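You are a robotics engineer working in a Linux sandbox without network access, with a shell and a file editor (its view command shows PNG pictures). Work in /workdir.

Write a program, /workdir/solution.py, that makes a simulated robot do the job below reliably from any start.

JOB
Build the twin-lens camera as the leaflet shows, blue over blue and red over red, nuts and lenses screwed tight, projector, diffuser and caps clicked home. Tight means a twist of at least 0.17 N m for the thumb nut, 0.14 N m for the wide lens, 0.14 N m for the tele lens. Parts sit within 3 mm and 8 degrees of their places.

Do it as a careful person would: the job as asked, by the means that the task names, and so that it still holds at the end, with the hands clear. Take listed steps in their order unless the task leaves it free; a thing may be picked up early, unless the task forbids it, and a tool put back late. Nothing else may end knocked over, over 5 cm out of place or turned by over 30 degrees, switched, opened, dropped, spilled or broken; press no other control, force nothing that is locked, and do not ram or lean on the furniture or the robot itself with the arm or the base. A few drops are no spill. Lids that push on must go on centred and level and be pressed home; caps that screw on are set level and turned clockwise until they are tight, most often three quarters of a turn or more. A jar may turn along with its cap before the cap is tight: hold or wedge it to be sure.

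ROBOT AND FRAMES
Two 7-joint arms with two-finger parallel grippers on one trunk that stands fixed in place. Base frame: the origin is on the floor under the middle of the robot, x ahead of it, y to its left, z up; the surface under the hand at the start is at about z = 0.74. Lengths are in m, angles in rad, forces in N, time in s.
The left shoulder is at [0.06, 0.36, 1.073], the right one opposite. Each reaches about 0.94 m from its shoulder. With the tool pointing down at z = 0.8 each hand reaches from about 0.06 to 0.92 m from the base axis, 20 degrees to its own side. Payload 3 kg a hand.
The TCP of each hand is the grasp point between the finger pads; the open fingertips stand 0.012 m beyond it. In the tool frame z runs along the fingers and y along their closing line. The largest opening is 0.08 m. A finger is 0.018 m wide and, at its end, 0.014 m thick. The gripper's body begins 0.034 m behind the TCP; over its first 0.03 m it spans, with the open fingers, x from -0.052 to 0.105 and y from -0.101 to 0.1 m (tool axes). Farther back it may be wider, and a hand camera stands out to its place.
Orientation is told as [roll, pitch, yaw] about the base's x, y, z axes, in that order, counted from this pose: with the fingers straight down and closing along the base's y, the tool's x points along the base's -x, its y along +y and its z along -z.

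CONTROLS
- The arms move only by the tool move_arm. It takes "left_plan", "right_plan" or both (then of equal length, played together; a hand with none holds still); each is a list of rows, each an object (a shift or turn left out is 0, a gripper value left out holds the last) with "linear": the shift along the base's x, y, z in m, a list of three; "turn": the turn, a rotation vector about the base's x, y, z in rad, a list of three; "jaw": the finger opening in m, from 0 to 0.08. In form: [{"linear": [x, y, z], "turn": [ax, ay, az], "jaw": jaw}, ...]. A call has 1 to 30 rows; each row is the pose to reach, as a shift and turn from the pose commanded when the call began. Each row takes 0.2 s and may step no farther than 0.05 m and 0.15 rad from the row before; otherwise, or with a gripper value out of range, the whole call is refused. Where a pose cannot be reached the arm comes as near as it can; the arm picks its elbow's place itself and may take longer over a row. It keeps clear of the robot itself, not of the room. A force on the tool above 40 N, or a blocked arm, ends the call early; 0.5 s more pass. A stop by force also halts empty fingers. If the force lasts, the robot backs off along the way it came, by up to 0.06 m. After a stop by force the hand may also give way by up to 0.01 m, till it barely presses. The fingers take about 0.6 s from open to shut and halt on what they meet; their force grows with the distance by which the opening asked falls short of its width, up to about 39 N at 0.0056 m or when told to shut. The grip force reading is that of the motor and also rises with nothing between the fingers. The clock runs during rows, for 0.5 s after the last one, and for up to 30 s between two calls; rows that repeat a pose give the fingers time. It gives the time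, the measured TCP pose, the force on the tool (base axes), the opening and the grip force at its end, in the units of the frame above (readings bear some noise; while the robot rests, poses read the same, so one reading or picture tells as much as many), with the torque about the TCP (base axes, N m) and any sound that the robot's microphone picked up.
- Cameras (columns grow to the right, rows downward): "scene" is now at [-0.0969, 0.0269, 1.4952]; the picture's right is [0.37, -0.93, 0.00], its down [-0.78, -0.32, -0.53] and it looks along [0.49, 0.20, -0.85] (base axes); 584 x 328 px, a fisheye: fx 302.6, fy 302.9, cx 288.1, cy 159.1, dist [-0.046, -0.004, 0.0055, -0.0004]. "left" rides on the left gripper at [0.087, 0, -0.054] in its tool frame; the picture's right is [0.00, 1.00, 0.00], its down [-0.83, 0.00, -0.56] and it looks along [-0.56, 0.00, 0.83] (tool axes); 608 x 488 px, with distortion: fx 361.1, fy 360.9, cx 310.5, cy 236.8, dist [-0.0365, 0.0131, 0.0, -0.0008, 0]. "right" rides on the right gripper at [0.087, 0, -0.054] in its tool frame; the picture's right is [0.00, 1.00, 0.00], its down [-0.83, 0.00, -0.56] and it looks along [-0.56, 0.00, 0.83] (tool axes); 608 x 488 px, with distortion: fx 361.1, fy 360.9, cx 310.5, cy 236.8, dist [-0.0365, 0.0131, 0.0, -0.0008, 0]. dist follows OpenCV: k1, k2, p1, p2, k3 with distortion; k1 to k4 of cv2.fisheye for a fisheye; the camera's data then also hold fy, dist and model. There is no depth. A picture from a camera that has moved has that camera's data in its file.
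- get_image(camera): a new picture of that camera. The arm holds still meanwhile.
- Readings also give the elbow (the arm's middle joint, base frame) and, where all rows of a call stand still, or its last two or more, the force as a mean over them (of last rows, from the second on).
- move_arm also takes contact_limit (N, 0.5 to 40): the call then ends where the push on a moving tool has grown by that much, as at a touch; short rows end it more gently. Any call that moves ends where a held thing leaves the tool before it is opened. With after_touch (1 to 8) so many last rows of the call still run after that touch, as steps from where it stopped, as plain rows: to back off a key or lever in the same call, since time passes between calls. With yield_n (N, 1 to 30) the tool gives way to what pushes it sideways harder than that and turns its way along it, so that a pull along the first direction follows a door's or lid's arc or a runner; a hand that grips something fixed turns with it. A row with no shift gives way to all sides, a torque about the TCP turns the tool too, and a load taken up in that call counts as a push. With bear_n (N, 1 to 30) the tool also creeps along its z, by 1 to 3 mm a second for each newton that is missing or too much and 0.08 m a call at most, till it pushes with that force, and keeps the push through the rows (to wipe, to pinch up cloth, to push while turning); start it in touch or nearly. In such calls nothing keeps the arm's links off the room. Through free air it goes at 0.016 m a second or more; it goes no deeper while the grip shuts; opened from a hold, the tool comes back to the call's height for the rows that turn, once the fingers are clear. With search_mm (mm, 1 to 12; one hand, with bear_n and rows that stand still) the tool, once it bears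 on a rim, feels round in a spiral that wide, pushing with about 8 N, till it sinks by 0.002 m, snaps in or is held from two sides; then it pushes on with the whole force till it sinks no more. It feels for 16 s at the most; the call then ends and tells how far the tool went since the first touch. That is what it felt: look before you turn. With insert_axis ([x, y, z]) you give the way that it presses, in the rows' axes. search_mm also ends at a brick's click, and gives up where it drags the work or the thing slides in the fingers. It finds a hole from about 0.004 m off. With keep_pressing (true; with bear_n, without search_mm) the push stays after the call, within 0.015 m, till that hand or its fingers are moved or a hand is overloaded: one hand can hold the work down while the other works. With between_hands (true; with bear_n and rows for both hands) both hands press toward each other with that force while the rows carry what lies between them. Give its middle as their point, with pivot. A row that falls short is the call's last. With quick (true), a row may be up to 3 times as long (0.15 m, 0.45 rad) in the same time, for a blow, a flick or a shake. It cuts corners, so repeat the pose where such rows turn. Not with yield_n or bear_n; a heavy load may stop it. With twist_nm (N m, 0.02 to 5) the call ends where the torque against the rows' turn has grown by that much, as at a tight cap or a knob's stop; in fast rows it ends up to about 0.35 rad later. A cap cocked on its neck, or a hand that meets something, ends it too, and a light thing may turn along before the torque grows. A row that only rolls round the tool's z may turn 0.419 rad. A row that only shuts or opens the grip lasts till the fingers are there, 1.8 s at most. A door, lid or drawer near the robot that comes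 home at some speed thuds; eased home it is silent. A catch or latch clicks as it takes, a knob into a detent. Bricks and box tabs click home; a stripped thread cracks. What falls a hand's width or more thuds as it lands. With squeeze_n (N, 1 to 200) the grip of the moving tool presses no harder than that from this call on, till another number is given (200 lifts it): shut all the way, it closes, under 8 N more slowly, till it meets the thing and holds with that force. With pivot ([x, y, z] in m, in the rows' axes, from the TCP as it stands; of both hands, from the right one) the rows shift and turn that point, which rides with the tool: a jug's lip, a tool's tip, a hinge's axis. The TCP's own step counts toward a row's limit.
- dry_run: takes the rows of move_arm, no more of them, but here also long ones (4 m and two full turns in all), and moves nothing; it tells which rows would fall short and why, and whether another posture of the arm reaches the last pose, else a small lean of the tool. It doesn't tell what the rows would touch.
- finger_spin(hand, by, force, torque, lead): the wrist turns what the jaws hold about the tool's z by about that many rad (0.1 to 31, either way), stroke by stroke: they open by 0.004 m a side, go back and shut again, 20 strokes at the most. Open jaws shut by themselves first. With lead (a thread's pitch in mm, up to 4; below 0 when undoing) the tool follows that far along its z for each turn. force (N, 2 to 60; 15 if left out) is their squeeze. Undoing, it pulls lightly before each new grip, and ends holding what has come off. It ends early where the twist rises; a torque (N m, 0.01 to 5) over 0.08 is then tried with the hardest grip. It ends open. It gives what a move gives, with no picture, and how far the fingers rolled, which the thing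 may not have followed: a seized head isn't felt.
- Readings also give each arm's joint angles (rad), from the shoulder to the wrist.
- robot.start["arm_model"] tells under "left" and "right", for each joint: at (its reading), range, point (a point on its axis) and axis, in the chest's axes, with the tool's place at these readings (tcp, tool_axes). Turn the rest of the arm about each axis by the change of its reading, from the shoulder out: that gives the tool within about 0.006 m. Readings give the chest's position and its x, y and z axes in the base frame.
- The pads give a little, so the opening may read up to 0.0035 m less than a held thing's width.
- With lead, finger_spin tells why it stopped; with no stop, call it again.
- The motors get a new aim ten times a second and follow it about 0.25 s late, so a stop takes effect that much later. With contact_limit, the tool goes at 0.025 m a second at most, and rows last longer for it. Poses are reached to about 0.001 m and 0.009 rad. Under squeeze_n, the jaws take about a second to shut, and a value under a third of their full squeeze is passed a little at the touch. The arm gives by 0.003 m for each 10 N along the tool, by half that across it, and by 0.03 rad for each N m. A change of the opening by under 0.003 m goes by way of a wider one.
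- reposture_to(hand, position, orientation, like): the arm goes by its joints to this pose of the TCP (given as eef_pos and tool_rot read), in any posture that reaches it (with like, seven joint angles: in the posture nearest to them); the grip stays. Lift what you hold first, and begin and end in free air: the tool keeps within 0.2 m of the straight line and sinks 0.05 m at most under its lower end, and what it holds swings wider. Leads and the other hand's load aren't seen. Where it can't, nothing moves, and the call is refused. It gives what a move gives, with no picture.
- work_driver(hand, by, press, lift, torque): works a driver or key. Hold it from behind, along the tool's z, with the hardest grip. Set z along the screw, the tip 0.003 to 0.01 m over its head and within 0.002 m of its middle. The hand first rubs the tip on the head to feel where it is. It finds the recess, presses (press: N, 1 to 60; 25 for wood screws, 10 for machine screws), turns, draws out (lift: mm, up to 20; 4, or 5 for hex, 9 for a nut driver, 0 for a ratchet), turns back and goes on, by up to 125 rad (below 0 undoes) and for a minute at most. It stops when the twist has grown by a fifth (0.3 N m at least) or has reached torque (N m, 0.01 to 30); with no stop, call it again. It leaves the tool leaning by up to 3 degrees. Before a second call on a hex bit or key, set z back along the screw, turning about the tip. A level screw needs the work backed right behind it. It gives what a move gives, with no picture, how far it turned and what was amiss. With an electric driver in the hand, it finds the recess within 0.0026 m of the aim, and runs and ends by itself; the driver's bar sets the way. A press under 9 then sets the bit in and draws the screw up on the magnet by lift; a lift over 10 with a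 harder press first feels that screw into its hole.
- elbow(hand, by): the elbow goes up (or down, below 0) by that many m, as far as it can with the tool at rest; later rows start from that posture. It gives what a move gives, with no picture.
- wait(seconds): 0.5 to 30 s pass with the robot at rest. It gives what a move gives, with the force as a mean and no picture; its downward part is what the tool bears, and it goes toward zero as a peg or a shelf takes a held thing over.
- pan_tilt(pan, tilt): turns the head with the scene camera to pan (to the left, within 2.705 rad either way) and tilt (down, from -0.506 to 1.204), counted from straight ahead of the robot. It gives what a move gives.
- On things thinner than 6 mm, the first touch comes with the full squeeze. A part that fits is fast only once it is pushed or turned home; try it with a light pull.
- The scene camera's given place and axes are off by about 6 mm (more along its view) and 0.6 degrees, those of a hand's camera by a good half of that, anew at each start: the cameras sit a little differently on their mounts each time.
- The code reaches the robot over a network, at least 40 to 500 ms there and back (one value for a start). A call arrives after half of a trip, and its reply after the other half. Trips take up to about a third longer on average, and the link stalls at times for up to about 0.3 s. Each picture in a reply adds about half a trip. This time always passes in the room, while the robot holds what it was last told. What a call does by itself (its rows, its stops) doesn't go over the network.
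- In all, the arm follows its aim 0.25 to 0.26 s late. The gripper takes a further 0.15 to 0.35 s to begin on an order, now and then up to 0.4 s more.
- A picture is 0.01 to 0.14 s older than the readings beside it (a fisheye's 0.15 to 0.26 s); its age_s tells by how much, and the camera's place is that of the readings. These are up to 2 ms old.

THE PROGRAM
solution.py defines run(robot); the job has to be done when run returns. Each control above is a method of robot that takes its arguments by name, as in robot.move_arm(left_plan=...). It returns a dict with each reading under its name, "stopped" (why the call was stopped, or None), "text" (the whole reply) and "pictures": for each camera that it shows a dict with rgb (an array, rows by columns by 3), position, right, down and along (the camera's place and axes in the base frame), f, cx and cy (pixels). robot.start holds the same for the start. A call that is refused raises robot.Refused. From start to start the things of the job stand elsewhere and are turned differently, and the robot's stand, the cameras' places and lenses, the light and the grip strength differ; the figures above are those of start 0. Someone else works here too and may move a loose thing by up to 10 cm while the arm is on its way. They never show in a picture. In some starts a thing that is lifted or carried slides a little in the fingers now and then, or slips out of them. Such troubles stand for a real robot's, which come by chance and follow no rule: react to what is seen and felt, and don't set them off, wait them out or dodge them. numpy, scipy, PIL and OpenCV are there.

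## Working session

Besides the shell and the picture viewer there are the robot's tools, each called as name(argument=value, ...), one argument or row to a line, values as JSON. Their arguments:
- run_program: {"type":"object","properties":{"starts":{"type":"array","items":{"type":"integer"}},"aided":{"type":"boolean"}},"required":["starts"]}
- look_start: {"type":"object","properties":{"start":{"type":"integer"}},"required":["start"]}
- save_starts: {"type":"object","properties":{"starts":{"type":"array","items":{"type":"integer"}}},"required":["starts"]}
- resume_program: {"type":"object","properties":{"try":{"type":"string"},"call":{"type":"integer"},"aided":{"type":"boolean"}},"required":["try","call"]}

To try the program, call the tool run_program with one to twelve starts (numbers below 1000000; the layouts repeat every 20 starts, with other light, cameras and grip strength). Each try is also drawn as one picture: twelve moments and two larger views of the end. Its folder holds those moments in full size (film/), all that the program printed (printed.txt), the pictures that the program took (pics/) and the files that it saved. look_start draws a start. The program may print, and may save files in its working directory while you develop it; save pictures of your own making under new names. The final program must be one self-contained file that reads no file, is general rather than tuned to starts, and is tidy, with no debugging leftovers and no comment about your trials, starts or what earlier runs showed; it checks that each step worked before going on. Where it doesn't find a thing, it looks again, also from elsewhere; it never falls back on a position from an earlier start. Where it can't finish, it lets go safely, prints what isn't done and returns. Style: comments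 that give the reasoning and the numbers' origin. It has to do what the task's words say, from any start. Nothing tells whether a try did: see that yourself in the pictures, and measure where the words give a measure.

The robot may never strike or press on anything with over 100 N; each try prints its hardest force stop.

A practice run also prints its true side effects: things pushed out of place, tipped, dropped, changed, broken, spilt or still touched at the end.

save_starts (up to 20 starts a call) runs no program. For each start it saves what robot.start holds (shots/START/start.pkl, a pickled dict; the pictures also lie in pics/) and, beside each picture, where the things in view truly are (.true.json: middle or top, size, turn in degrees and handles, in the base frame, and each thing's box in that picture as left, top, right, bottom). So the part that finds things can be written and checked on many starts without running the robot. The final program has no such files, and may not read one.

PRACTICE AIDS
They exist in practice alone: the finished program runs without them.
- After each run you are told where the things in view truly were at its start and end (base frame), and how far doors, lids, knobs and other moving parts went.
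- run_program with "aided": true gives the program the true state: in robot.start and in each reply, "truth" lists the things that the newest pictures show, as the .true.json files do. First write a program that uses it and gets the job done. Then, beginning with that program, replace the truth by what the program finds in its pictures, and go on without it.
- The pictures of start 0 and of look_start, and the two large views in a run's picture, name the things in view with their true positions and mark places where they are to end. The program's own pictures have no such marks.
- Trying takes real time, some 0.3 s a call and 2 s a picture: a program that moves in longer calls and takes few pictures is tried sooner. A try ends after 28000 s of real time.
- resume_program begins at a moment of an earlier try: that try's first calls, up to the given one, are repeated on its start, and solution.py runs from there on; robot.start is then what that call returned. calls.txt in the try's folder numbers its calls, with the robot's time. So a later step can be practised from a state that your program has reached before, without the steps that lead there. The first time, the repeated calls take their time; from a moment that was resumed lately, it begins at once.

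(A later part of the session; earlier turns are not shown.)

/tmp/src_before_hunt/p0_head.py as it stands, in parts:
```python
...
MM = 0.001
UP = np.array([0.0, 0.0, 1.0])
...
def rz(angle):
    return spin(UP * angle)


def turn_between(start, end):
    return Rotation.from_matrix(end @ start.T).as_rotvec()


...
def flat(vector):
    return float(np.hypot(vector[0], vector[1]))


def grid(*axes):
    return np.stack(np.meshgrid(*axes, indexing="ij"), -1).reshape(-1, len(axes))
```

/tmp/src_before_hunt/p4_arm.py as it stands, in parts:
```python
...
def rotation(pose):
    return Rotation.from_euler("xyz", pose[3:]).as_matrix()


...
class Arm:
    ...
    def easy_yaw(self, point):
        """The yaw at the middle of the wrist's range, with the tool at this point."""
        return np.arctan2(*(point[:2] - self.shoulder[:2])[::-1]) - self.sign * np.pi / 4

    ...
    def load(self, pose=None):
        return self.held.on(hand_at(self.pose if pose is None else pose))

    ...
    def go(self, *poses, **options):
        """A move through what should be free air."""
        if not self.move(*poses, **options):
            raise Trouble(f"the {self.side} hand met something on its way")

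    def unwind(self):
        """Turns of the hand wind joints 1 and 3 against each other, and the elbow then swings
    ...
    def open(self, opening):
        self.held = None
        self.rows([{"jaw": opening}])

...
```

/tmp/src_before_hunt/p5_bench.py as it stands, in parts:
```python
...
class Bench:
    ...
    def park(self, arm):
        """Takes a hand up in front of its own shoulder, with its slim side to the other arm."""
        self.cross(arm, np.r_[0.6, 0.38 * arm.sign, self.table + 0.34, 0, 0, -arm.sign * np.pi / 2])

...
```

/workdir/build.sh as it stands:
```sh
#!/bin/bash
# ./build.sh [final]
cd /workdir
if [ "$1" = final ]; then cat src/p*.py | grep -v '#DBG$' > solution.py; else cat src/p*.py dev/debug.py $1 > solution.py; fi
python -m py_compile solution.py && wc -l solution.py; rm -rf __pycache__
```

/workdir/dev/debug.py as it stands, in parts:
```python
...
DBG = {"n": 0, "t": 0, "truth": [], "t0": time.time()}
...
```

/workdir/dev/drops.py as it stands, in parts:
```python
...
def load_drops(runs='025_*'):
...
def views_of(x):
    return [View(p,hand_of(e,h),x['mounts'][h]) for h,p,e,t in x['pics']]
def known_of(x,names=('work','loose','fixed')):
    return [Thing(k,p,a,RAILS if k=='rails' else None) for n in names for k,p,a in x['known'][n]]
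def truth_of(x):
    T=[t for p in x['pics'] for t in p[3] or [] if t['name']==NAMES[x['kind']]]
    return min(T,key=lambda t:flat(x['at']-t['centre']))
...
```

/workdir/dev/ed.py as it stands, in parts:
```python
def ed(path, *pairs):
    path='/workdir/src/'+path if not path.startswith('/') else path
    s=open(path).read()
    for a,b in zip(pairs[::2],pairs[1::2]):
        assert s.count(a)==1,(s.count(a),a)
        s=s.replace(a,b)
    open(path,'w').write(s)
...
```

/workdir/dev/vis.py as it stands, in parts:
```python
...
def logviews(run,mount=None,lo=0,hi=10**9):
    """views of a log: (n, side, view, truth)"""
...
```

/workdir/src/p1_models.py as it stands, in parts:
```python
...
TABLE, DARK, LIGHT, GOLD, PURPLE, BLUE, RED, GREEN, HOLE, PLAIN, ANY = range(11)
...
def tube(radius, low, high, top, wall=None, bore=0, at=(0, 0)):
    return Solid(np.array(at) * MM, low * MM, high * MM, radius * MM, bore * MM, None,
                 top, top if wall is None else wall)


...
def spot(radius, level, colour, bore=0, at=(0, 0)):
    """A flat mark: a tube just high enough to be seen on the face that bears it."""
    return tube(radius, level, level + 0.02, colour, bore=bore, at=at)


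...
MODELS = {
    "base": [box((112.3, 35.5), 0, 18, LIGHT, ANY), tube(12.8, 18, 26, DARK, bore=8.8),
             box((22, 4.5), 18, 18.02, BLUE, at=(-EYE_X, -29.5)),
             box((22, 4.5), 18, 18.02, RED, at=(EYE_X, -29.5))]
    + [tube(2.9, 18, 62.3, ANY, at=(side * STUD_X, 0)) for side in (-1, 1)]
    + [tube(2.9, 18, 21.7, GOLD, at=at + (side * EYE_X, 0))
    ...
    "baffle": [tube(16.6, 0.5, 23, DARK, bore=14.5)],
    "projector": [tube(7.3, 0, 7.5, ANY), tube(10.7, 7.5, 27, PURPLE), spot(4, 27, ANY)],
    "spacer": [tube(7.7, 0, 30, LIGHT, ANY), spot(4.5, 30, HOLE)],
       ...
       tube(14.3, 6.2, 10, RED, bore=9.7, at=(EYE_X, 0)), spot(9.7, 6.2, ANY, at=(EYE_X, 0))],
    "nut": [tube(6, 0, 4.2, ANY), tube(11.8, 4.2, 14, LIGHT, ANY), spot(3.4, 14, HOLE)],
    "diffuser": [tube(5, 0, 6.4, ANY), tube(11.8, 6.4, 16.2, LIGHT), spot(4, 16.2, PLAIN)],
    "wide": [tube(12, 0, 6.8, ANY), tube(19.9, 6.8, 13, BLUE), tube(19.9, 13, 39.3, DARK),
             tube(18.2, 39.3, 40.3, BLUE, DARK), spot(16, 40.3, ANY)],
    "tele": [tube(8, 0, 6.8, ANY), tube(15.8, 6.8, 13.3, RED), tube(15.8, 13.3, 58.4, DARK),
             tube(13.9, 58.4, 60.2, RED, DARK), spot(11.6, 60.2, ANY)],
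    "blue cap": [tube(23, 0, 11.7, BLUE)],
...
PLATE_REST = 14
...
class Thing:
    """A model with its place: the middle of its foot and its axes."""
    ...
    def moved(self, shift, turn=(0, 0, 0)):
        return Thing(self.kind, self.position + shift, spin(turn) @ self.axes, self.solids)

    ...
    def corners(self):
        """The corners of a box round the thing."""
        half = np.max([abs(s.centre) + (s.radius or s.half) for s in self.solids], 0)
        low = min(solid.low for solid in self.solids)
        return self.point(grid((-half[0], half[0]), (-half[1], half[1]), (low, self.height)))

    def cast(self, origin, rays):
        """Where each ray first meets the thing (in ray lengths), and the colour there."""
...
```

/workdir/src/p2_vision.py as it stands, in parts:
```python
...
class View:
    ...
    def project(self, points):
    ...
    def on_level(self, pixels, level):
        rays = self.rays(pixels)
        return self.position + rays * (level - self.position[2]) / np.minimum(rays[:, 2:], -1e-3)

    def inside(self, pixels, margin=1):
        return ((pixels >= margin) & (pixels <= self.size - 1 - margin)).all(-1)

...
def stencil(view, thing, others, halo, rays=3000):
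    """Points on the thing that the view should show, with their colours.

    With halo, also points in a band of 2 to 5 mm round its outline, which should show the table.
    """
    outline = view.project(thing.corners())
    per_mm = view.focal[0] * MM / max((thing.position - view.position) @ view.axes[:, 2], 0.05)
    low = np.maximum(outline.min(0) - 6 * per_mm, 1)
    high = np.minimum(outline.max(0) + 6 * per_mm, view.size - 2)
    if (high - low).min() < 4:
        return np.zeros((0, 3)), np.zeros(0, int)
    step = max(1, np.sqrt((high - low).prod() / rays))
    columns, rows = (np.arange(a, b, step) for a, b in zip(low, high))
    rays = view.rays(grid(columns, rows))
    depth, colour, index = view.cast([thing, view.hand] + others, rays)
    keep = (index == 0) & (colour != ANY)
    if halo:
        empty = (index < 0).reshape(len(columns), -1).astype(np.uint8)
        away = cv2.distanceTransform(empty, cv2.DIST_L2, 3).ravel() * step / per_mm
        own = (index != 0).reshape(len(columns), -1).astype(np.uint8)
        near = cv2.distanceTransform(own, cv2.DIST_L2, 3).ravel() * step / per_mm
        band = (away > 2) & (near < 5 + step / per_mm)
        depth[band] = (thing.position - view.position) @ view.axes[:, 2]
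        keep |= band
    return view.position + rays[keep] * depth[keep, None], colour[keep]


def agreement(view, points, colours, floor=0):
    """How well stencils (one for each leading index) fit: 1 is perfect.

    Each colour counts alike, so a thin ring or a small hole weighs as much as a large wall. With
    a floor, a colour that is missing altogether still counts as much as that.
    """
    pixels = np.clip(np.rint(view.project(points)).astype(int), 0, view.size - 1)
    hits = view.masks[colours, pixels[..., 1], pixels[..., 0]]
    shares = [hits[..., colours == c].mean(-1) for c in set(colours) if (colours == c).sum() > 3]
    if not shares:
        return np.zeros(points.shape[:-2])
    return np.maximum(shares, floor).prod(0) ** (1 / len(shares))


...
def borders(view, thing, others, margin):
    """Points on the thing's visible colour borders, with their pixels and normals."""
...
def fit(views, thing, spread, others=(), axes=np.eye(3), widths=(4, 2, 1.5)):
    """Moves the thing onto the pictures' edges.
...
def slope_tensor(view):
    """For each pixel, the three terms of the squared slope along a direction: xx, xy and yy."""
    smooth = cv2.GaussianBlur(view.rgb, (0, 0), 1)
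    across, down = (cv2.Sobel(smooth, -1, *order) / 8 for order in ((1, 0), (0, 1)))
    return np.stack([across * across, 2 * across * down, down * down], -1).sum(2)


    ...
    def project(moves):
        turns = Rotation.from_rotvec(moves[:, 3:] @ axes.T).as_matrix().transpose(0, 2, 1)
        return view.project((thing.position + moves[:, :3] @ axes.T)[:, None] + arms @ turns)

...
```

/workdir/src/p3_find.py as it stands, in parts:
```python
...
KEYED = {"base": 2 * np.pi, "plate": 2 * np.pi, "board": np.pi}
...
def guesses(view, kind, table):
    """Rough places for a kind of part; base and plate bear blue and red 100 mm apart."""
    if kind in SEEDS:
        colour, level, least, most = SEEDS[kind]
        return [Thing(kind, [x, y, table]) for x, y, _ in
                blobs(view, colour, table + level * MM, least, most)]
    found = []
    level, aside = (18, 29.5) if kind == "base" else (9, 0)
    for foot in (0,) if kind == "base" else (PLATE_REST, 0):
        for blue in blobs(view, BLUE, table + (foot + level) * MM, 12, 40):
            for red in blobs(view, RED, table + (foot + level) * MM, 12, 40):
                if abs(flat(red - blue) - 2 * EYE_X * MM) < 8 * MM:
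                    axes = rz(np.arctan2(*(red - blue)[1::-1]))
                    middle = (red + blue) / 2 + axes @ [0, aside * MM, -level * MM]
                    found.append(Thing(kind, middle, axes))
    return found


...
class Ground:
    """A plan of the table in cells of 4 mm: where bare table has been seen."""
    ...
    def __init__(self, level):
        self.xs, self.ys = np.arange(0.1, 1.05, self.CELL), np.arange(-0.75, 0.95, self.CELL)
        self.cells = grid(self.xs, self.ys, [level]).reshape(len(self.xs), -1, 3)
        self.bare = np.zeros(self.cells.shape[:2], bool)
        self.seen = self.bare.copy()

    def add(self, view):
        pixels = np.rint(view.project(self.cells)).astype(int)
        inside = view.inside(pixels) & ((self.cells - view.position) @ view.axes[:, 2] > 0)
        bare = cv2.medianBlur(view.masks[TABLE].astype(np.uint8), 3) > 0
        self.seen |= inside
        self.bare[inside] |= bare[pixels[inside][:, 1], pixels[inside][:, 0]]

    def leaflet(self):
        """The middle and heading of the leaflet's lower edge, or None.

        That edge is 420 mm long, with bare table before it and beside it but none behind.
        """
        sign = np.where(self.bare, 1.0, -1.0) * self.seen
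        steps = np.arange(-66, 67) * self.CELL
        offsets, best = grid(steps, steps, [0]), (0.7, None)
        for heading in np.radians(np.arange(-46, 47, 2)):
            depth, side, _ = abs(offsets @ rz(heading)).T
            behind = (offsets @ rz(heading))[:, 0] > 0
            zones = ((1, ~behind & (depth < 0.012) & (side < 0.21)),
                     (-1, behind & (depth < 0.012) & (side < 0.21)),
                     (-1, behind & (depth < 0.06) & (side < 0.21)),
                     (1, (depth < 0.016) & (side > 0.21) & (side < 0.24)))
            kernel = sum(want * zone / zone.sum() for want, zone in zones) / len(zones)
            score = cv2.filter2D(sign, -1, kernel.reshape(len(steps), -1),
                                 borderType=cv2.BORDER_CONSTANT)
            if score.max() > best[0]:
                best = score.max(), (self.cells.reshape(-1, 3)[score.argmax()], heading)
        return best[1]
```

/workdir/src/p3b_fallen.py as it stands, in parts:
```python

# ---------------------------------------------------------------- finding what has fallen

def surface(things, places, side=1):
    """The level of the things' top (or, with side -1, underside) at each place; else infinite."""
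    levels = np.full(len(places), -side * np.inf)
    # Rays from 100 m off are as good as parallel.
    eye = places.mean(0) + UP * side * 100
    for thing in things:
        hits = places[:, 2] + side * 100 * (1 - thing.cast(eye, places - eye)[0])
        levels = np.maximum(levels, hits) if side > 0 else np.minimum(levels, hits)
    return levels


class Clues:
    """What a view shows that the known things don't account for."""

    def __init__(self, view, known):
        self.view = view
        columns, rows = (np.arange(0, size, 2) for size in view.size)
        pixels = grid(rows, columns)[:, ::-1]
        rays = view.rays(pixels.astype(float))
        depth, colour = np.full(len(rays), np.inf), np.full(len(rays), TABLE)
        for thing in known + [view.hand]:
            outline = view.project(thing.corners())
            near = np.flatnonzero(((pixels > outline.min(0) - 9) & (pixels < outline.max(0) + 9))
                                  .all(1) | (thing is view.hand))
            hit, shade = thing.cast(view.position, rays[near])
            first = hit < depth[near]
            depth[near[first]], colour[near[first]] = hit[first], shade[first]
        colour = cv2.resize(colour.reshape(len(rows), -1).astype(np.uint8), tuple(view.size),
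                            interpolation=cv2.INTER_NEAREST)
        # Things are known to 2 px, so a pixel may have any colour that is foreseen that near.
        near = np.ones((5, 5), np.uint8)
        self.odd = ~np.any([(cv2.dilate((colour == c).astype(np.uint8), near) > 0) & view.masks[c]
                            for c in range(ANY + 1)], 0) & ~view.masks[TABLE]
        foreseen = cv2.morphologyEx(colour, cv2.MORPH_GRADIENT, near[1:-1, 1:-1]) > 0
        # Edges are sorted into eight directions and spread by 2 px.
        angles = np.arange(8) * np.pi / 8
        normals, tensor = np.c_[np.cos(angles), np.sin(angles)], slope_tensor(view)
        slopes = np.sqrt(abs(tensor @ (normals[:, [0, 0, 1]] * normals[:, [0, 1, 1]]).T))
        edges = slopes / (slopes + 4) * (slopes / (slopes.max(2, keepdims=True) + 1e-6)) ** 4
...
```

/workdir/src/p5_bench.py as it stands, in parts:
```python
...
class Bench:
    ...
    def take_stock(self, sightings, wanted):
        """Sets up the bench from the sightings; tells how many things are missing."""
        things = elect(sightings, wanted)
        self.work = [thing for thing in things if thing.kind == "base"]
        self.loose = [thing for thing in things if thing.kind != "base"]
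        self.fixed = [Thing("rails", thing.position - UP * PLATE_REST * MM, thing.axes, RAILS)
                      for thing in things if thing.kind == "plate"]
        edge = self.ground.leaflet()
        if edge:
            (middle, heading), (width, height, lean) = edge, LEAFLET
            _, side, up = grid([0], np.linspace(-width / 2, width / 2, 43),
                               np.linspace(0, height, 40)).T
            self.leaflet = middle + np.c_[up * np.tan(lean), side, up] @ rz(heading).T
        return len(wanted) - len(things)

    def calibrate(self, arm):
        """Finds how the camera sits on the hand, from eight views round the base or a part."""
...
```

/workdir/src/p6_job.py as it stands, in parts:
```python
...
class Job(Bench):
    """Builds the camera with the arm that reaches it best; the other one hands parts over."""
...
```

View /tmp/a.png

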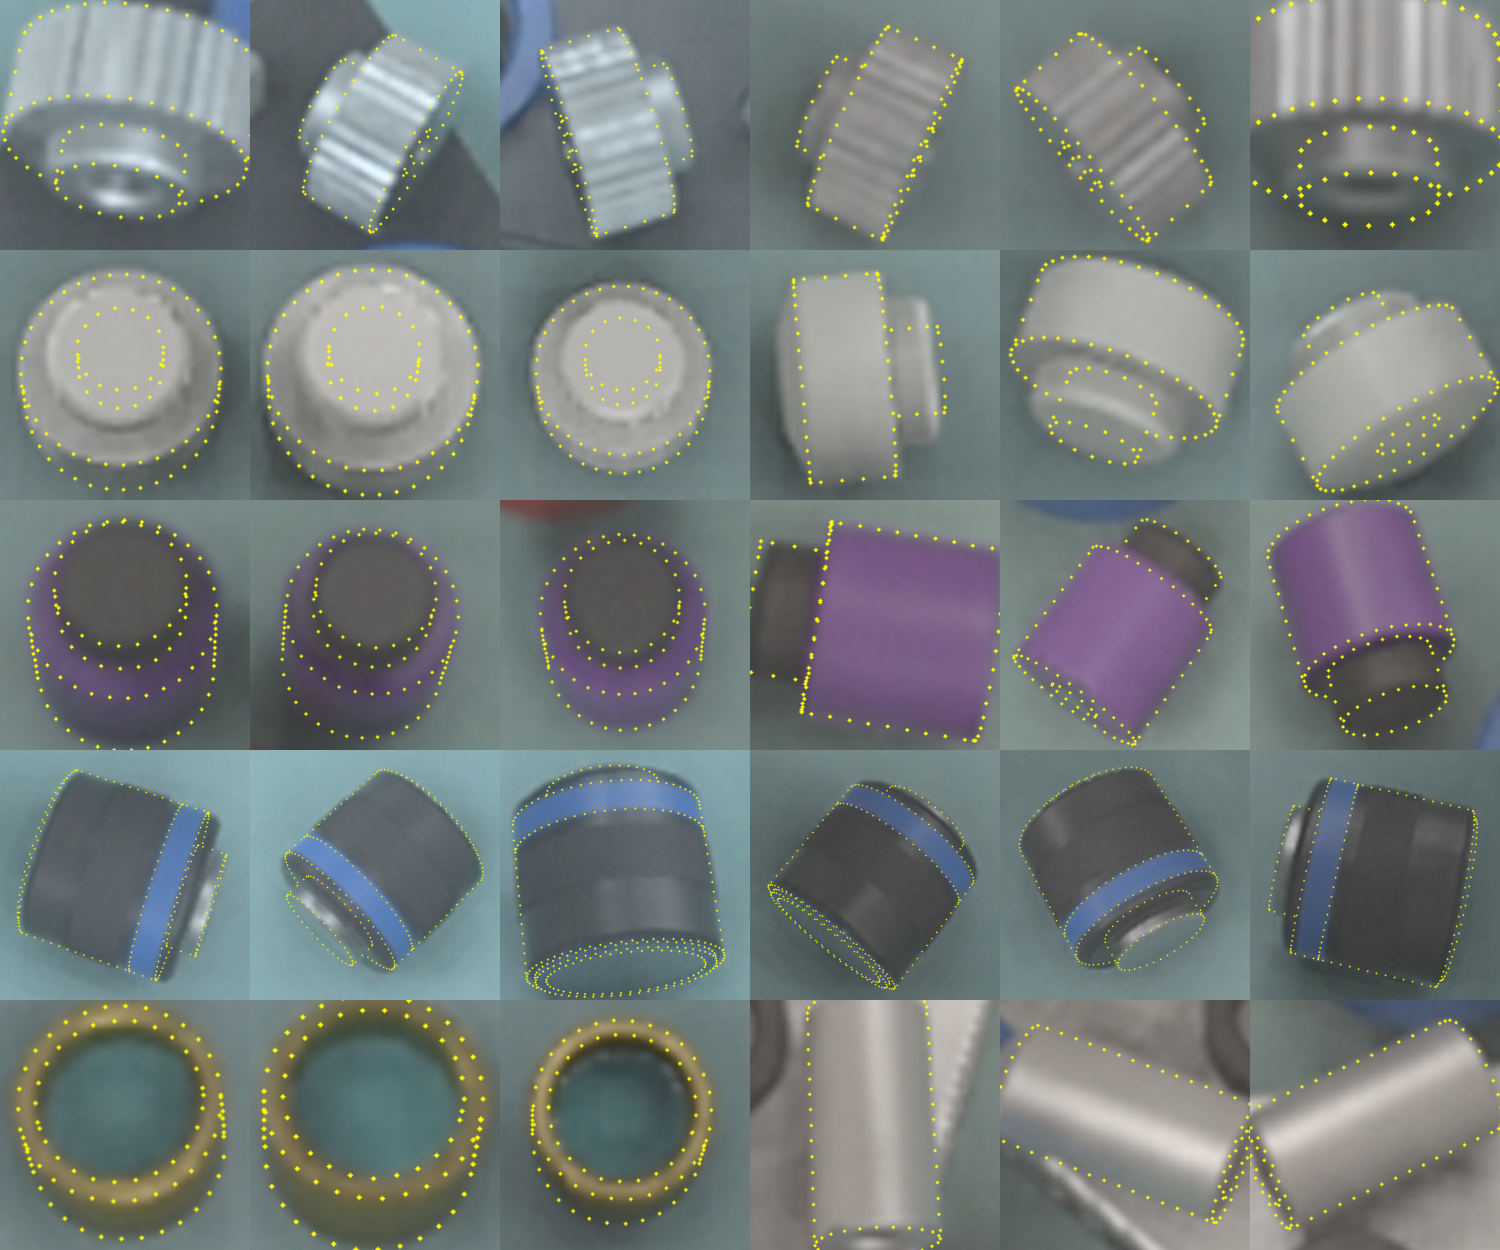

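```bash
cd /workdir/dev; cat > /tmp/e4.py <<'EOF'
from ed import *
ed('p1_models.py','"nut": [tube(6, 0, 4.2, ANY), tube(11.8, 4.2, 14, LIGHT, ANY), spot(3.4, 14, HOLE)],',
'"nut": [tube(6.8, 0, 4.2, ANY), tube(11.8, 4.2, 14, LIGHT, ANY), spot(3.4, 14, HOLE)],',
'"diffuser": [tube(5, 0, 6.4, ANY), tube(11.8, 6.4, 16.2, LIGHT), spot(4, 16.2, PLAIN)],',
'''"diffuser": [tube(8, 0, 5.9, ANY), tube(11.8, 5.9, 15.8, LIGHT), tube(7, 15.8, 17.4, LIGHT),
                 spot(4, 17.4, PLAIN)],''',
'''    "wide": [tube(12, 0, 6.8, ANY), tube(19.9, 6.8, 13, BLUE), tube(19.9, 13, 39.3, DARK),
             tube(18.2, 39.3, 40.3, BLUE, DARK), spot(16, 40.3, ANY)],
    "tele": [tube(8, 0, 6.8, ANY), tube(15.8, 6.8, 13.3, RED), tube(15.8, 13.3, 58.4, DARK),
             tube(13.9, 58.4, 60.2, RED, DARK), spot(11.6, 60.2, ANY)],''',
'''    "wide": [tube(12, 0, 4.5, ANY), tube(19, 4.5, 6.8, DARK), tube(19.9, 6.8, 13, BLUE),
             tube(19.9, 13, 39.3, DARK), tube(18.2, 39.3, 40.3, BLUE, DARK), spot(16, 40.3, ANY)],
    "tele": [tube(8, 0, 4.5, ANY), tube(15, 4.5, 6.8, DARK), tube(15.8, 6.8, 13.3, RED),
             tube(15.8, 13.3, 58.4, DARK), tube(13.9, 58.4, 60.2, RED, DARK), spot(11.6, 60.2, ANY)],''',
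'tube(7.3, 0, 7.5, ANY), tube(10.7','tube(7.3, 0, 7.5, DARK), tube(10.7')
ed('p2_vision.py','''    keep = (index == 0) & (colour != ANY)
''','''    keep = index == 0
''','''    shares = [hits[..., colours == c].mean(-1) for c in set(colours) if (colours == c).sum() > 3]
''','''    shares = [hits[..., colours == c].mean(-1) for c in set(colours) - {ANY}
              if (colours == c).sum() > 3]
''')
ed('p3_find.py','''    for foot in (0,) if kind == "base" else (PLATE_REST, 0):''','''    for foot in (0,) if kind == "base" else (PLATE_REST,):''',
'''        self.seen = self.bare.copy()
''','''        self.seen, self.behind = self.bare.copy(), self.bare.copy()
''','''    def leaflet(self):''','''    def holds(self, places):
        """Whether places are on the table and not behind the leaflet. Gaps in the bare table that
        are up to 100 mm wide are where things stand."""
        table = cv2.morphologyEx(self.bare.astype(np.uint8), cv2.MORPH_CLOSE, np.ones((25, 25)))
        table = np.pad((table > 0) & ~self.behind, 1)
        at = np.rint((places - self.cells[0, 0])[:, :2] / self.CELL).astype(int) + 1
        return table[tuple(np.clip(at, 0, np.array(table.shape) - 1).T)]

    def leaflet(self):''')
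ed('p5_bench.py','''            self.leaflet = middle + np.c_[up * np.tan(lean), side, up] @ rz(heading).T
''','''            self.leaflet = middle + np.c_[up * np.tan(lean), side, up] @ rz(heading).T
            depth, side, _ = np.moveaxis((self.ground.cells - middle) @ rz(heading), 2, 0)
            self.ground.behind = (depth > -4 * MM) & (abs(side) < width / 2 + depth + 0.01)
''')
open('/workdir/src/p3b_fallen.py','w').write('''

# ---------------------------------------------------------------- finding what has fallen

# Parts that are the same either way up.
TWO_WAY = ("filter", "baffle", "spacer")


def surface(things, places, side=1):
    """The level of the things' top (or, with side -1, underside) at each place; else infinite."""
    levels = np.full(len(places), -side * np.inf)
    # Rays from 100 m off are as good as parallel.
    eye = places.mean(0) + UP * side * 100
    for thing in things:
        hits = places[:, 2] + side * 100 * (1 - thing.cast(eye, places - eye)[0])
        levels = np.maximum(levels, hits) if side > 0 else np.minimum(levels, hits)
    return levels


class Clues:
    """What a view shows that the known things don't account for."""

    def __init__(self, view, known, ground):
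        self.view = view
        # What each pixel should show, worked out at half the resolution.
        columns, rows = (np.arange(0.5, size, 2) for size in view.size)
        pixels = grid(rows, columns)[:, ::-1]
        rays, depth = view.rays(pixels), np.full(len(pixels), np.inf)
        colour = np.where(ground.holds(view.on_level(pixels, ground.cells[0, 0, 2])), TABLE, ANY)
        for thing in known + [view.hand]:
            outline = view.project(thing.corners())
            near = ((pixels > outline.min(0) - 9) & (pixels < outline.max(0) + 9)).all(1)
            near = np.flatnonzero(near | (thing is view.hand))
            hit, shade = thing.cast(view.position, rays[near])
            first = hit < depth[near]
            depth[near[first]], colour[near[first]] = hit[first], shade[first]
        colour = np.kron(colour.reshape(len(rows), -1), np.ones((2, 2))).astype(np.uint8)
        # Things are known to 2 px, so a pixel may have any colour that is foreseen that near.
        wide, narrow = np.ones((5, 5), np.uint8), np.ones((3, 3), np.uint8)
        foreseen = [cv2.dilate((colour == c).astype(np.uint8), wide) > 0 for c in range(ANY + 1)]
        self.odd = ~(foreseen & view.masks).any(0) & ~view.masks[TABLE]
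        # Edges are sorted into eight directions and spread by 2 px; foreseen ones count half.
        angles = np.arange(8) * np.pi / 8
        normals = np.c_[np.cos(angles), np.sin(angles)]
        slopes = np.sqrt(abs(slope_tensor(view) @ (normals[:, [0, 0, 1]] * normals[:, [0, 1, 1]]).T))
        edges = slopes / (slopes + 4) * (slopes / (slopes.max(2, keepdims=True) + 1e-6)) ** 4
        borderland = np.sum(foreseen, 0) > 1
        edges[borderland] /= 2
        self.edges = cv2.GaussianBlur(cv2.dilate(edges.astype(np.float32), narrow), (0, 0), 1.2)
        # A light part on the light base shows by its edges alone.
        self.odd_edges = (edges.max(2) > 0.55) & ~borderland & (colour == LIGHT)
        # Whatever colour a part's polished wall has, it is mostly not the table's.
        self.masks = np.dstack([*view.masks[:ANY], ~view.masks[TABLE]])

    def read(self, image, points, *index):
        at = np.clip(np.rint(self.view.project(points)).astype(int), 0, self.view.size - 1)
        return image[(at[..., 1], at[..., 0], *index)]

    def oddness(self, kind, places):
        """The share of odd pixels in a part's colours round each place; NaN where out of sight."""
        view = self.view
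        colours = list({c for solid in MODELS[kind] for c in (solid.top, solid.wall)} - {ANY})
        odd = (self.odd | self.odd_edges) & view.masks[colours].any(0)
        blur = 0.5 * Thing(kind, UP).radius * view.focal[0] / (view.position[2] - places[0, 2])
        shares = self.read(cv2.GaussianBlur(odd.astype(np.float32), (0, 0), blur), places)
        hidden = view.cast([view.hand], places - view.position)[0] < 1
        return np.where(view.inside(view.project(places), 8) & ~hidden, shares, np.nan)

    def rate(self, thing, shifts):
        """Three shares for each shift of the thing: of its borders that lie on edges, of its area
        that has its colours, and of its surroundings in which nothing odd is left."""
        points, _, normals = borders(self.view, thing, [], 2)
        area, colours = stencil(self.view, thing, [], True, 500)
        own = colours != TABLE
        if len(points) < 8 or own.all() or not own.any():
            return np.zeros((3, len(shifts)))
        few, shifts = slice(None, None, 1 + len(points) // 60), shifts[:, None]
        directions = np.rint(np.arctan2(*normals[few].T[::-1]) / np.pi * 8).astype(int) % 8
        return np.array([self.read(self.edges, shifts + points[few], directions).mean(1),
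                         self.read(self.masks, shifts + area[own], colours[own]).mean(1),
                         1 - self.read(self.odd, shifts + area[~own]).mean(1)])


def suspects(clues, kind, known, ground):
    """Rough places on the table's level where the views show something like this part."""
    level = ground.cells[0, 0, 2]
    if kind == "plate":
        return [guess for clue in clues for lift in (0, 0.04)
                for guess in guesses(clue.view, kind, level + lift)]
    cells = ground.cells.reshape(-1, 3)
    cells = cells[ground.holds(cells)]
    part = Thing(kind, UP)
    heights = np.maximum(surface(known, cells), level) + min(part.radius, part.height / 2)
    shares = np.array([clue.oddness(kind, np.c_[cells[:, :2], heights]) for clue in clues])
    # A view that doesn't show a place counts as a faint sighting.
    shares, found = np.nan_to_num(shares, nan=0.05).mean(0), []
    while shares.max() > 0.1 and len(found) < 8:
        found.append(Thing(kind, cells[shares.argmax()]))
        found[-1].sh = shares.max()  #DBG
        shares[np.hypot(*(cells - found[-1].position)[:, :2].T) < max(0.022, part.radius * 1.5)] = 0
    return found


def attitudes(thing):
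    """The ways in which a part may lie, 15 degrees apart. The long plate is taken to lie face up
    at about its given yaw, and needs finer steps."""
    if thing.kind == "plate":
        angles = grid([0], np.arange(-20, 21, 2.5), np.arange(-30, 31, 15))
        return thing.axes @ Rotation.from_euler("ZYX", angles, degrees=True).as_matrix()
    angles = [(heading, tilt, roll) for tilt in range(0, 91 if thing.kind in TWO_WAY else 181, 15)
              for heading in np.linspace(0, 360, round(23 * np.sin(np.radians(tilt))) + 1, False)
              for roll in ((0, 30, 60) if thing.kind == "board" else (0,))]
    return Rotation.from_euler("ZYZ", angles, degrees=True).as_matrix()


def hunt(clues, suspect, known, level, seats=()):
    """The part in its likeliest pose within 18 mm of a suspect place, with a score up to 1.

    Each attitude is tried at places 3 mm apart, resting on the table or on known things; the best
    are fitted to all views at once. Seats are further poses to try, in which it rests in a hole.
    """
    views, cell, origin = [clue.view for clue in clues], 3 * MM, suspect.position
    span, here = np.arange(-50, 51), np.zeros((1, 3))
    levels = np.maximum(level, surface(known, origin + grid(span, span, [0]) * cell))
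    levels = levels.reshape(len(span), -1)

    def resting(thing, steps):
        near = span[abs(span) * cell < np.hypot(thing.radius, thing.height / 2)]
        own = thing.middle + grid(near, near, [0]) * cell
        under = surface([thing], own, -1)
        at = np.rint((own[np.isfinite(under)] - origin) / cell + steps[:, None]).astype(int)
        at = np.clip(at + 50, 0, 100)
        lifts = (levels[at[..., 0], at[..., 1]] - under[np.isfinite(under)]).max(1)
        return steps * cell + UP * lifts[:, None]

    steps, ranked = grid(span[44:-44], span[44:-44], [0]), []
    for axes in attitudes(suspect):
        thing = Thing(suspect.kind, origin - axes[:, 2] * suspect.height / 2, axes)
        shifts = resting(thing, steps)
        usual = UP * np.median(shifts[:, 2])
        rating = sum(clue.rate(thing.moved(usual), shifts - usual).sum(0) for clue in clues)
        ranked.append((rating.max(), thing.moved(shifts[rating.argmax()])))
    ranked = [thing for _, thing in sorted(ranked, key=lambda entry: -entry[0])]
    on_end = [thing for thing in ranked if abs(thing.axes[2, 2]) > 0.99999]
    found = []
    for start in [*seats, *on_end, *(thing for thing in ranked[:14] if thing not in on_end)]:
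        # On end is how most parts come to rest: that is kept exactly, and preferred a little.
        square = start in on_end or start in seats
        swing = 0 if square else 0.2
        spread = 3 * MM, 3 * MM, 3 * MM, swing, swing, 0.2 if start.kind in KEYED else 0
        thing, share = fit(views, start, spread, known, start.axes, (5, 3, 2, 1.5))
        _, colours, halo = np.mean([clue.rate(thing, here)[:, 0] for clue in clues], 0)
        gap = 0 if start in seats else abs(resting(thing, here)[0, 2]) / MM
        score = share * np.sqrt(colours * halo) + 0.04 * square - 0.05 * np.clip(gap - 1.5, 0, 5)
        found.append((score, thing))
        thing.info = share, colours, halo, gap  #DBG
    DBG["hunt"] = found  #DBG
    return max(found, key=lambda entry: entry[0])
''')
EOF
./py /tmp/e4.py; cat > t_hunt.py <<'EOF'
from drops import *
import time,vis
D=load_drops(os.environ.get('RUNS','025_*'))
def ground_of(x):
    c='/tmp/ground_%s.pkl'%x['run']
    if not os.path.exists(c):
        g=Ground(.74)
        for v in logviews(x['run'],x['mounts'],0,100): g.add(v)
        pickle.dump((g.bare,g.seen),open(c,'wb'))
    g=Ground(.74); g.bare,g.seen=pickle.load(open(c,'rb'))
    m,h=g.leaflet(); d,s,_=np.moveaxis((g.cells-m)@rz(h),2,0); g.behind=(d>-.004)&(abs(s)<.22+d)
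    return g
def one(i):
    x=D[i]; V=views_of(x); K=known_of(x); t=truth_of(x); t0=time.time(); g=ground_of(x)
    C=[Clues(v,K,g) for v in V]
    S=suspects(C,x['kind'],K,g); d=[flat(s.position-t['centre'])*1000 for s in S]
    k=int(np.argmin(d)) if S else -1
    line='%2d %-9s %3d rank %d/%d d %2.0f sh %.2f '%(i,x['kind'],t['tilt'],k,len(S),d[k],S[k].sh)
    hunt(C,S[k],K,.74); F=sorted(DBG['hunt'],key=lambda f:-f[0])
    good=lambda f: np.linalg.norm(f[-1].middle-t['centre'])<.003 and min(abs(np.degrees(f[-1].tilt)-t['tilt']),abs(180-np.degrees(f[-1].tilt)-t['tilt']) if x['kind'] in TWO_WAY else 99)<12
    s=lambda f:'%.2f (%.2f %.2f %.2f %.1f) t%.0f'%(f[0],*f[1].info,np.degrees(f[-1].tilt))
    G=[f for f in F if good(f)]; B=[f for f in F if not good(f)]
    line+='%2.0fs %s %s | bad: %s'%(time.time()-t0,'OK' if good(F[0]) else 'XX',s(G[0]) if G else None,s(B[0]) if B else None)
    if os.environ.get('OTHER'): line+=' others '+' '.join('%.2f'%hunt(C,o,K,.74)[0] for o in [o for o,e in zip(S,d) if e>15 and flat(o.position-x['at'])<.12][:3])
    print(line,flush=True)
idx=[int(a) for a in sys.argv[1:]] or [i for i in range(len(D)) if i not in (8,10,17,34)]
for i in idx: one(i)
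EOF
(OTHER=1 ./py t_hunt.py 0 1 2 3 4 5 6 7 9 11 12 13 14 15 16 > /tmp/h1.txt 2>&1 & OTHER=1 ./py t_hunt.py 18 19 20 21 22 23 24 25 26 27 28 29 30 31 32 33 > /tmp/h2.txt 2>&1; wait); cat /tmp/h1.txt /tmp/h2.txt
```

```text
 0 nut        90 rank 1/8 d  1 sh 0.60 10s OK 0.74 (0.80 0.87 1.00 0.6) t90 | bad: 0.61 (0.66 0.88 0.98 0.9) t87 others 0.75 0.62 0.47
 1 nut         0 rank 0/5 d  0 sh 0.81  7s OK 0.87 (0.89 0.91 0.96 0.2) t0 | bad: 0.47 (0.60 0.89 0.95 3.9) t180 others 0.87
 2 diffuser  180 rank 0/8 d  1 sh 0.86  7s XX 0.79 (0.80 0.93 1.00 2.0) t180 | bad: 0.90 (0.93 0.95 0.99 2.2) t0 others 0.69 0.68
 3 wide       90 rank 0/8 d  3 sh 0.86 10s OK 0.72 (0.77 0.87 0.99 1.0) t92 | bad: 0.43 (0.48 0.85 0.95 0.0) t82 others 0.40 0.35 0.72
 4 tele        0 rank 0/8 d  1 sh 0.82  9s OK 0.83 (0.84 0.91 0.98 0.3) t0 | bad: 0.50 (0.76 0.62 0.99 4.1) t180 others 0.49 0.42 0.32
 5 spacer      0 rank 1/8 d  1 sh 0.44  6s OK 0.65 (0.79 0.61 1.00 0.4) t0 | bad: 0.48 (0.61 0.64 1.00 0.7) t17 others 
 6 spacer      0 rank 0/8 d  7 sh 0.63  5s OK 0.76 (0.80 0.83 0.96 0.3) t0 | bad: 0.48 (0.53 0.89 0.93 0.9) t17 others 0.32 0.38 0.34
 7 nut        90 rank 0/8 d  3 sh 0.66  6s OK 0.65 (0.69 0.86 1.00 0.0) t96 | bad: 0.52 (0.62 0.72 0.97 0.3) t88 others 0.22 0.33 0.28
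 9 baffle      0 rank 0/4 d  7 sh 0.47  6s OK 0.87 (0.90 0.97 0.88 0.6) t0 | bad: 0.43 (0.49 0.92 0.90 1.9) t21 others 0.87 0.38 0.26
11 projector 180 rank 0/8 d  1 sh 0.89  6s OK 0.69 (0.76 0.77 0.95 0.0) t180 | bad: 0.35 (0.53 0.52 0.82 0.7) t144 others 0.16
12 spacer      0 rank 2/8 d  6 sh 0.68  4s OK 0.69 (0.81 0.74 0.88 0.4) t0 | bad: 0.64 (0.71 0.85 0.95 1.0) t11 others 0.34 0.18 0.17
13 spacer      0 rank 1/8 d  1 sh 0.50  4s OK 0.56 (0.66 0.63 1.00 0.6) t0 | bad: 0.50 (0.64 0.62 1.00 0.9) t13 others 0.37 0.33
14 nut        28 rank 0/8 d  0 sh 0.84  6s OK 0.74 (0.85 0.92 0.84 0.5) t27 | bad: 0.46 (0.58 0.90 0.86 2.5) t153 others 0.30 0.26 0.23
15 nut        41 rank 0/8 d  3 sh 0.85  7s OK 0.81 (0.90 0.91 0.90 1.0) t40 | bad: 0.59 (0.65 0.89 0.91 1.1) t140 others 0.58 0.22 0.27
16 filter      0 rank 0/1 d  6 sh 0.33  5s OK 0.86 (0.90 0.84 1.00 0.1) t0 | bad: 0.45 (0.53 0.75 0.97 1.5) t23 others 
18 baffle      0 rank 0/6 d  8 sh 0.48  8s OK 0.92 (0.95 0.95 0.89 0.6) t0 | bad: 0.49 (0.55 0.90 0.91 1.7) t16 others 0.92 0.92 0.92
19 baffle     90 rank 0/8 d  8 sh 0.85  5s OK 0.95 (0.98 0.99 0.95 0.3) t89 | bad: 0.47 (0.51 0.96 0.92 0.9) t72 others 0.89 0.90 0.95
20 projector 180 rank 0/8 d  2 sh 0.85  7s OK 0.75 (0.81 0.77 1.00 0.3) t180 | bad: 0.48 (0.64 0.69 0.94 2.4) t167 others 
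21 spacer      0 rank 4/8 d  1 sh 0.56  5s OK 0.70 (0.77 0.76 0.98 0.0) t0 | bad: 0.52 (0.62 0.73 0.96 1.2) t16 others 0.22 0.33 0.35
22 spacer      0 rank 1/8 d  2 sh 0.49  4s OK 0.60 (0.71 0.62 1.00 1.2) t0 | bad: 0.47 (0.59 0.65 1.00 0.8) t22 others 
23 nut        15 rank 6/8 d 12 sh 0.49  6s OK 0.74 (0.85 0.99 0.77 0.2) t13 | bad: 0.58 (0.63 0.99 0.79 1.9) t0 others 0.29 0.40 0.22
24 nut         0 rank 0/8 d  1 sh 0.81  6s OK 0.86 (0.87 0.91 0.99 0.1) t0 | bad: 0.44 (0.57 0.89 1.00 4.3) t180 others 
25 diffuser   93 rank 0/7 d  1 sh 0.77  8s OK 0.80 (0.83 0.93 1.00 0.8) t89 | bad: 0.65 (0.71 0.83 1.00 0.4) t55 others 0.34 0.14 0.32
26 wide       90 rank 0/8 d  3 sh 0.87  9s OK 0.65 (0.69 0.91 0.96 0.0) t93 | bad: 0.28 (0.34 0.74 0.95 0.6) t62 others 0.35 0.22 0.19
27 tele        0 rank 4/8 d 24 sh 0.29  8s OK 0.60 (0.62 0.87 0.96 1.2) t0 | bad: 0.33 (0.37 0.83 0.97 0.4) t13 others 0.16 0.60 0.09
28 baffle     34 rank 0/5 d  5 sh 0.62  7s OK 0.92 (0.94 0.99 0.97 1.6) t33 | bad: 0.50 (0.55 0.90 0.92 0.3) t51 others 0.91 0.92 0.46
29 baffle     57 rank 0/7 d  4 sh 0.91  5s OK 0.65 (0.75 0.99 0.75 0.9) t56 | bad: 0.36 (0.45 0.99 0.75 2.0) t70 others 0.51 0.51 0.65
30 projector  90 rank 1/8 d  2 sh 0.92  7s OK 0.80 (0.86 0.90 0.97 0.4) t92 | bad: 0.57 (0.64 0.86 0.95 1.4) t103 others 0.16 0.16 0.12
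31 spacer     90 rank 0/8 d 12 sh 0.86  5s OK 0.78 (0.82 0.96 0.94 0.1) t89 | bad: 0.46 (0.50 0.98 0.92 1.8) t92 others 0.21 0.41 0.33
32 spacer      0 rank 2/8 d  2 sh 0.46  4s OK 0.65 (0.79 0.60 0.99 0.7) t0 | bad: 0.55 (0.65 0.72 0.99 1.1) t20 others 0.25
33 nut         0 rank 0/8 d  1 sh 0.81  7s OK 0.85 (0.85 0.92 0.98 0.4) t0 | bad: 0.44 (0.54 0.90 1.00 3.8) t180 others 
```

```bash
cd /workdir/dev; cat > x_lean.py <<'EOF'
def _run(robot):
    job = Job(robot); arm = job.arms[0]
    print({k: v["range"] for k, v in enumerate(robot.start["arm_model"]["left"]["joints"])} if "joints" in robot.start["arm_model"]["left"] else robot.start["arm_model"]["left"])
    job.park(job.arms[1])
    first = True
    for place in ([0.45, 0.15], [0.68, 0.05]):
        arm.go(np.r_[place, 1.0, 0, 0, arm.easy_yaw(np.array(place))]); arm.unwind()
        for pitch in (1.05, -0.5):
            out = []
            for turn in np.arange(-2.4, 2.5, 0.6):
                pose = np.r_[place, 0.77, 0, pitch, arm.easy_yaw(np.array(place)) + turn]
                rows = [dict(linear=(p[:3] - arm.pose[:3]).tolist(), turn=turn_between(rotation(arm.pose), rotation(p)).tolist())
                        for p in [arm.pose + np.r_[0, 0, 0, (pose - arm.pose)[3:] * s] for s in (0.33, 0.67, 1)] + [pose]]
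                r = robot.dry_run(left_plan=rows)
                if first: print({k: v for k, v in r.items() if k not in ("pictures", "truth") and not k.startswith(("left_", "right_"))}); first = False
                out.append(f"{turn:.1f}: " + r["text"].splitlines()[0][:110])
            print(place, pitch); print("\n".join(out))
EOF
cd /workdir; ./build.sh dev/x_lean.py
```

```text
1761 solution.py
```

run_program(
  starts=[130],
)

```text
start 130: the program ran to its end; ended at 19 s after 39 calls; force stops 0; side effects: none; picture: runs/026_start130/film.png
truly, at the start (base frame, m): camera base middle [0.665, 0.17, 0.771], turned -90.0 degrees; sensor board middle [0.769, 0.268, 0.747], turned 89.0 degrees; filter cell middle [0.756, 0.168, 0.747], turned -123.0 degrees; light baffle middle [0.55, 0.167, 0.751], turned 67.0 degrees; spacer middle [0.81, 0.2, 0.755], turned 54.0 degrees; sensor board middle [0.506, 0.529, 0.747], turned -60.0 degrees; filter cell middle [0.569, 0.296, 0.747], turned 3.0 degrees; light baffle middle [0.792, 0.507, 0.751], turned 50.0 degrees; spacer middle [0.671, -0.011, 0.755], turned -55.0 degrees; front plate middle [0.679, 0.425, 0.759], turned -76.0 degrees; thumb nut middle [0.771, -0.06, 0.747], turned -39.0 degrees; thumb nut middle [0.77, 0.089, 0.747], turned 127.0 degrees; dot projector middle [0.599, 0.021, 0.753], turned 8.0 degrees; diffuser middle [0.794, -0.192, 0.749], turned 24.0 degrees; wide lens middle [0.535, -0.128, 0.76], turned 95.0 degrees; lens cap middle [0.483, 0.173, 0.746], turned -8.0 degrees
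truly, at the end (base frame, m): camera base middle [0.665, 0.17, 0.771], turned -90.0 degrees; sensor board middle [0.769, 0.268, 0.747], turned 89.0 degrees; filter cell middle [0.756, 0.168, 0.747], turned -123.0 degrees; light baffle middle [0.55, 0.167, 0.751], turned 67.0 degrees; spacer middle [0.81, 0.2, 0.755], turned 54.0 degrees; sensor board middle [0.506, 0.529, 0.747], turned -60.0 degrees; filter cell middle [0.569, 0.296, 0.747], turned 3.0 degrees; light baffle middle [0.792, 0.507, 0.751], turned 50.0 degrees; spacer middle [0.671, -0.011, 0.755], turned -55.0 degrees; front plate middle [0.679, 0.425, 0.759], turned -76.0 degrees; thumb nut middle [0.771, -0.06, 0.747], turned -39.0 degrees; thumb nut middle [0.77, 0.089, 0.747], turned 127.0 degrees; dot projector middle [0.599, 0.021, 0.753], turned 8.0 degrees; diffuser middle [0.794, -0.192, 0.749], turned 24.0 degrees; wide lens middle [0.535, -0.128, 0.76], turned 95.0 degrees; lens cap middle [0.483, 0.173, 0.746], turned -8.0 degrees
es': [False, False, False, False, False, False, False], 'tcp': [0.602, 0.3271, -0.0469], 'tool_axes': [[-1.0, -0.0004, 0.0001], [-0.0004, 1.0, 0.0001], [-0.0001, 0.0001, -1.0]]}
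{'stopped': None, 'text': 'left hand would fall short: row 4 (row 4: joint 5 at its end (1 is at the shoulder); short by 0.131 m and 0.0 rad; no clear posture reaches the last pose from here; it does with the tool turned by [0.105, -0.07, 0.227] rad about the base axes)', 'left hand would fall short': 'row 4 (row 4: joint 5 at its end (1 is at the shoulder); short by 0.131 m and 0.0 rad; no clear posture reaches the last pose from here; it does with the tool turned by [0.105, -0.07, 0.227] rad about the base axes)'}
[0.45, 0.15] 1.05
-2.4: left hand would fall short: row 4 (row 4: joint 5 at its end (1 is at the shoulder); short by 0.131 m and 0.0 
-1.8: every row is in reach
-1.2: every row is in reach
-0.6: every row is in reach
0.0: every row is in reach
0.6: every row is in reach
1.2: every row is in reach
1.8: every row is in reach
2.4: every row is in reach
[0.45, 0.15] -0.5
-2.4: every row is in reach
-1.8: every row is in reach
-1.2: every row is in reach
-0.6: every row is in reach
0.0: every row is in reach
0.6: every row is in reach
1.2: every row is in reach
1.8: every row is in reach
2.4: every row is in reach
[0.68, 0.05] 1.05
-2.4: left hand would fall short: row 4 (row 4: joint 2, 5 at its end (1 is at the shoulder); short by 0.023 m and 0
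-1.8: every row is in reach
-1.2: every row is in reach
-0.6: every row is in reach
0.0: left hand would fall short: row 2, 3, 4 (row 2: the arm is stretched; short by 0.001 m and 0.052 rad; no clear
0.6: left hand would fall short: row 2, 3, 4 (row 2: the arm is stretched; short by 0.0 m and 0.227 rad; no clear p
1.2: left hand would fall short: row 2, 3, 4 (row 2: the arm is stretched; short by 0.0 m and 0.384 rad; no clear p
1.8: left hand would fall short: row 2, 3, 4 (row 2: the arm is stretched; short by 0.001 m and 0.489 rad; no clear
2.4: left hand would fall short: row 2 (row 2: the arm is stretched; short by 0.003 m and 0.454 rad; another postur
[0.68, 0.05] -0.5
-2.4: left hand would fall short: row 3, 4 (row 3: the arm is stretched; short by 0.001 m and 0.227 rad; another pos
-1.8: every row is in reach
-1.2: every row is in reach
-0.6: every row is in reach
0.0: every row is in reach
0.6: every row is in reach
1.2: every row is in reach
1.8: every row is in reach
2.4: every row is in reach
[39 14s] real time 19 cpu 0
```

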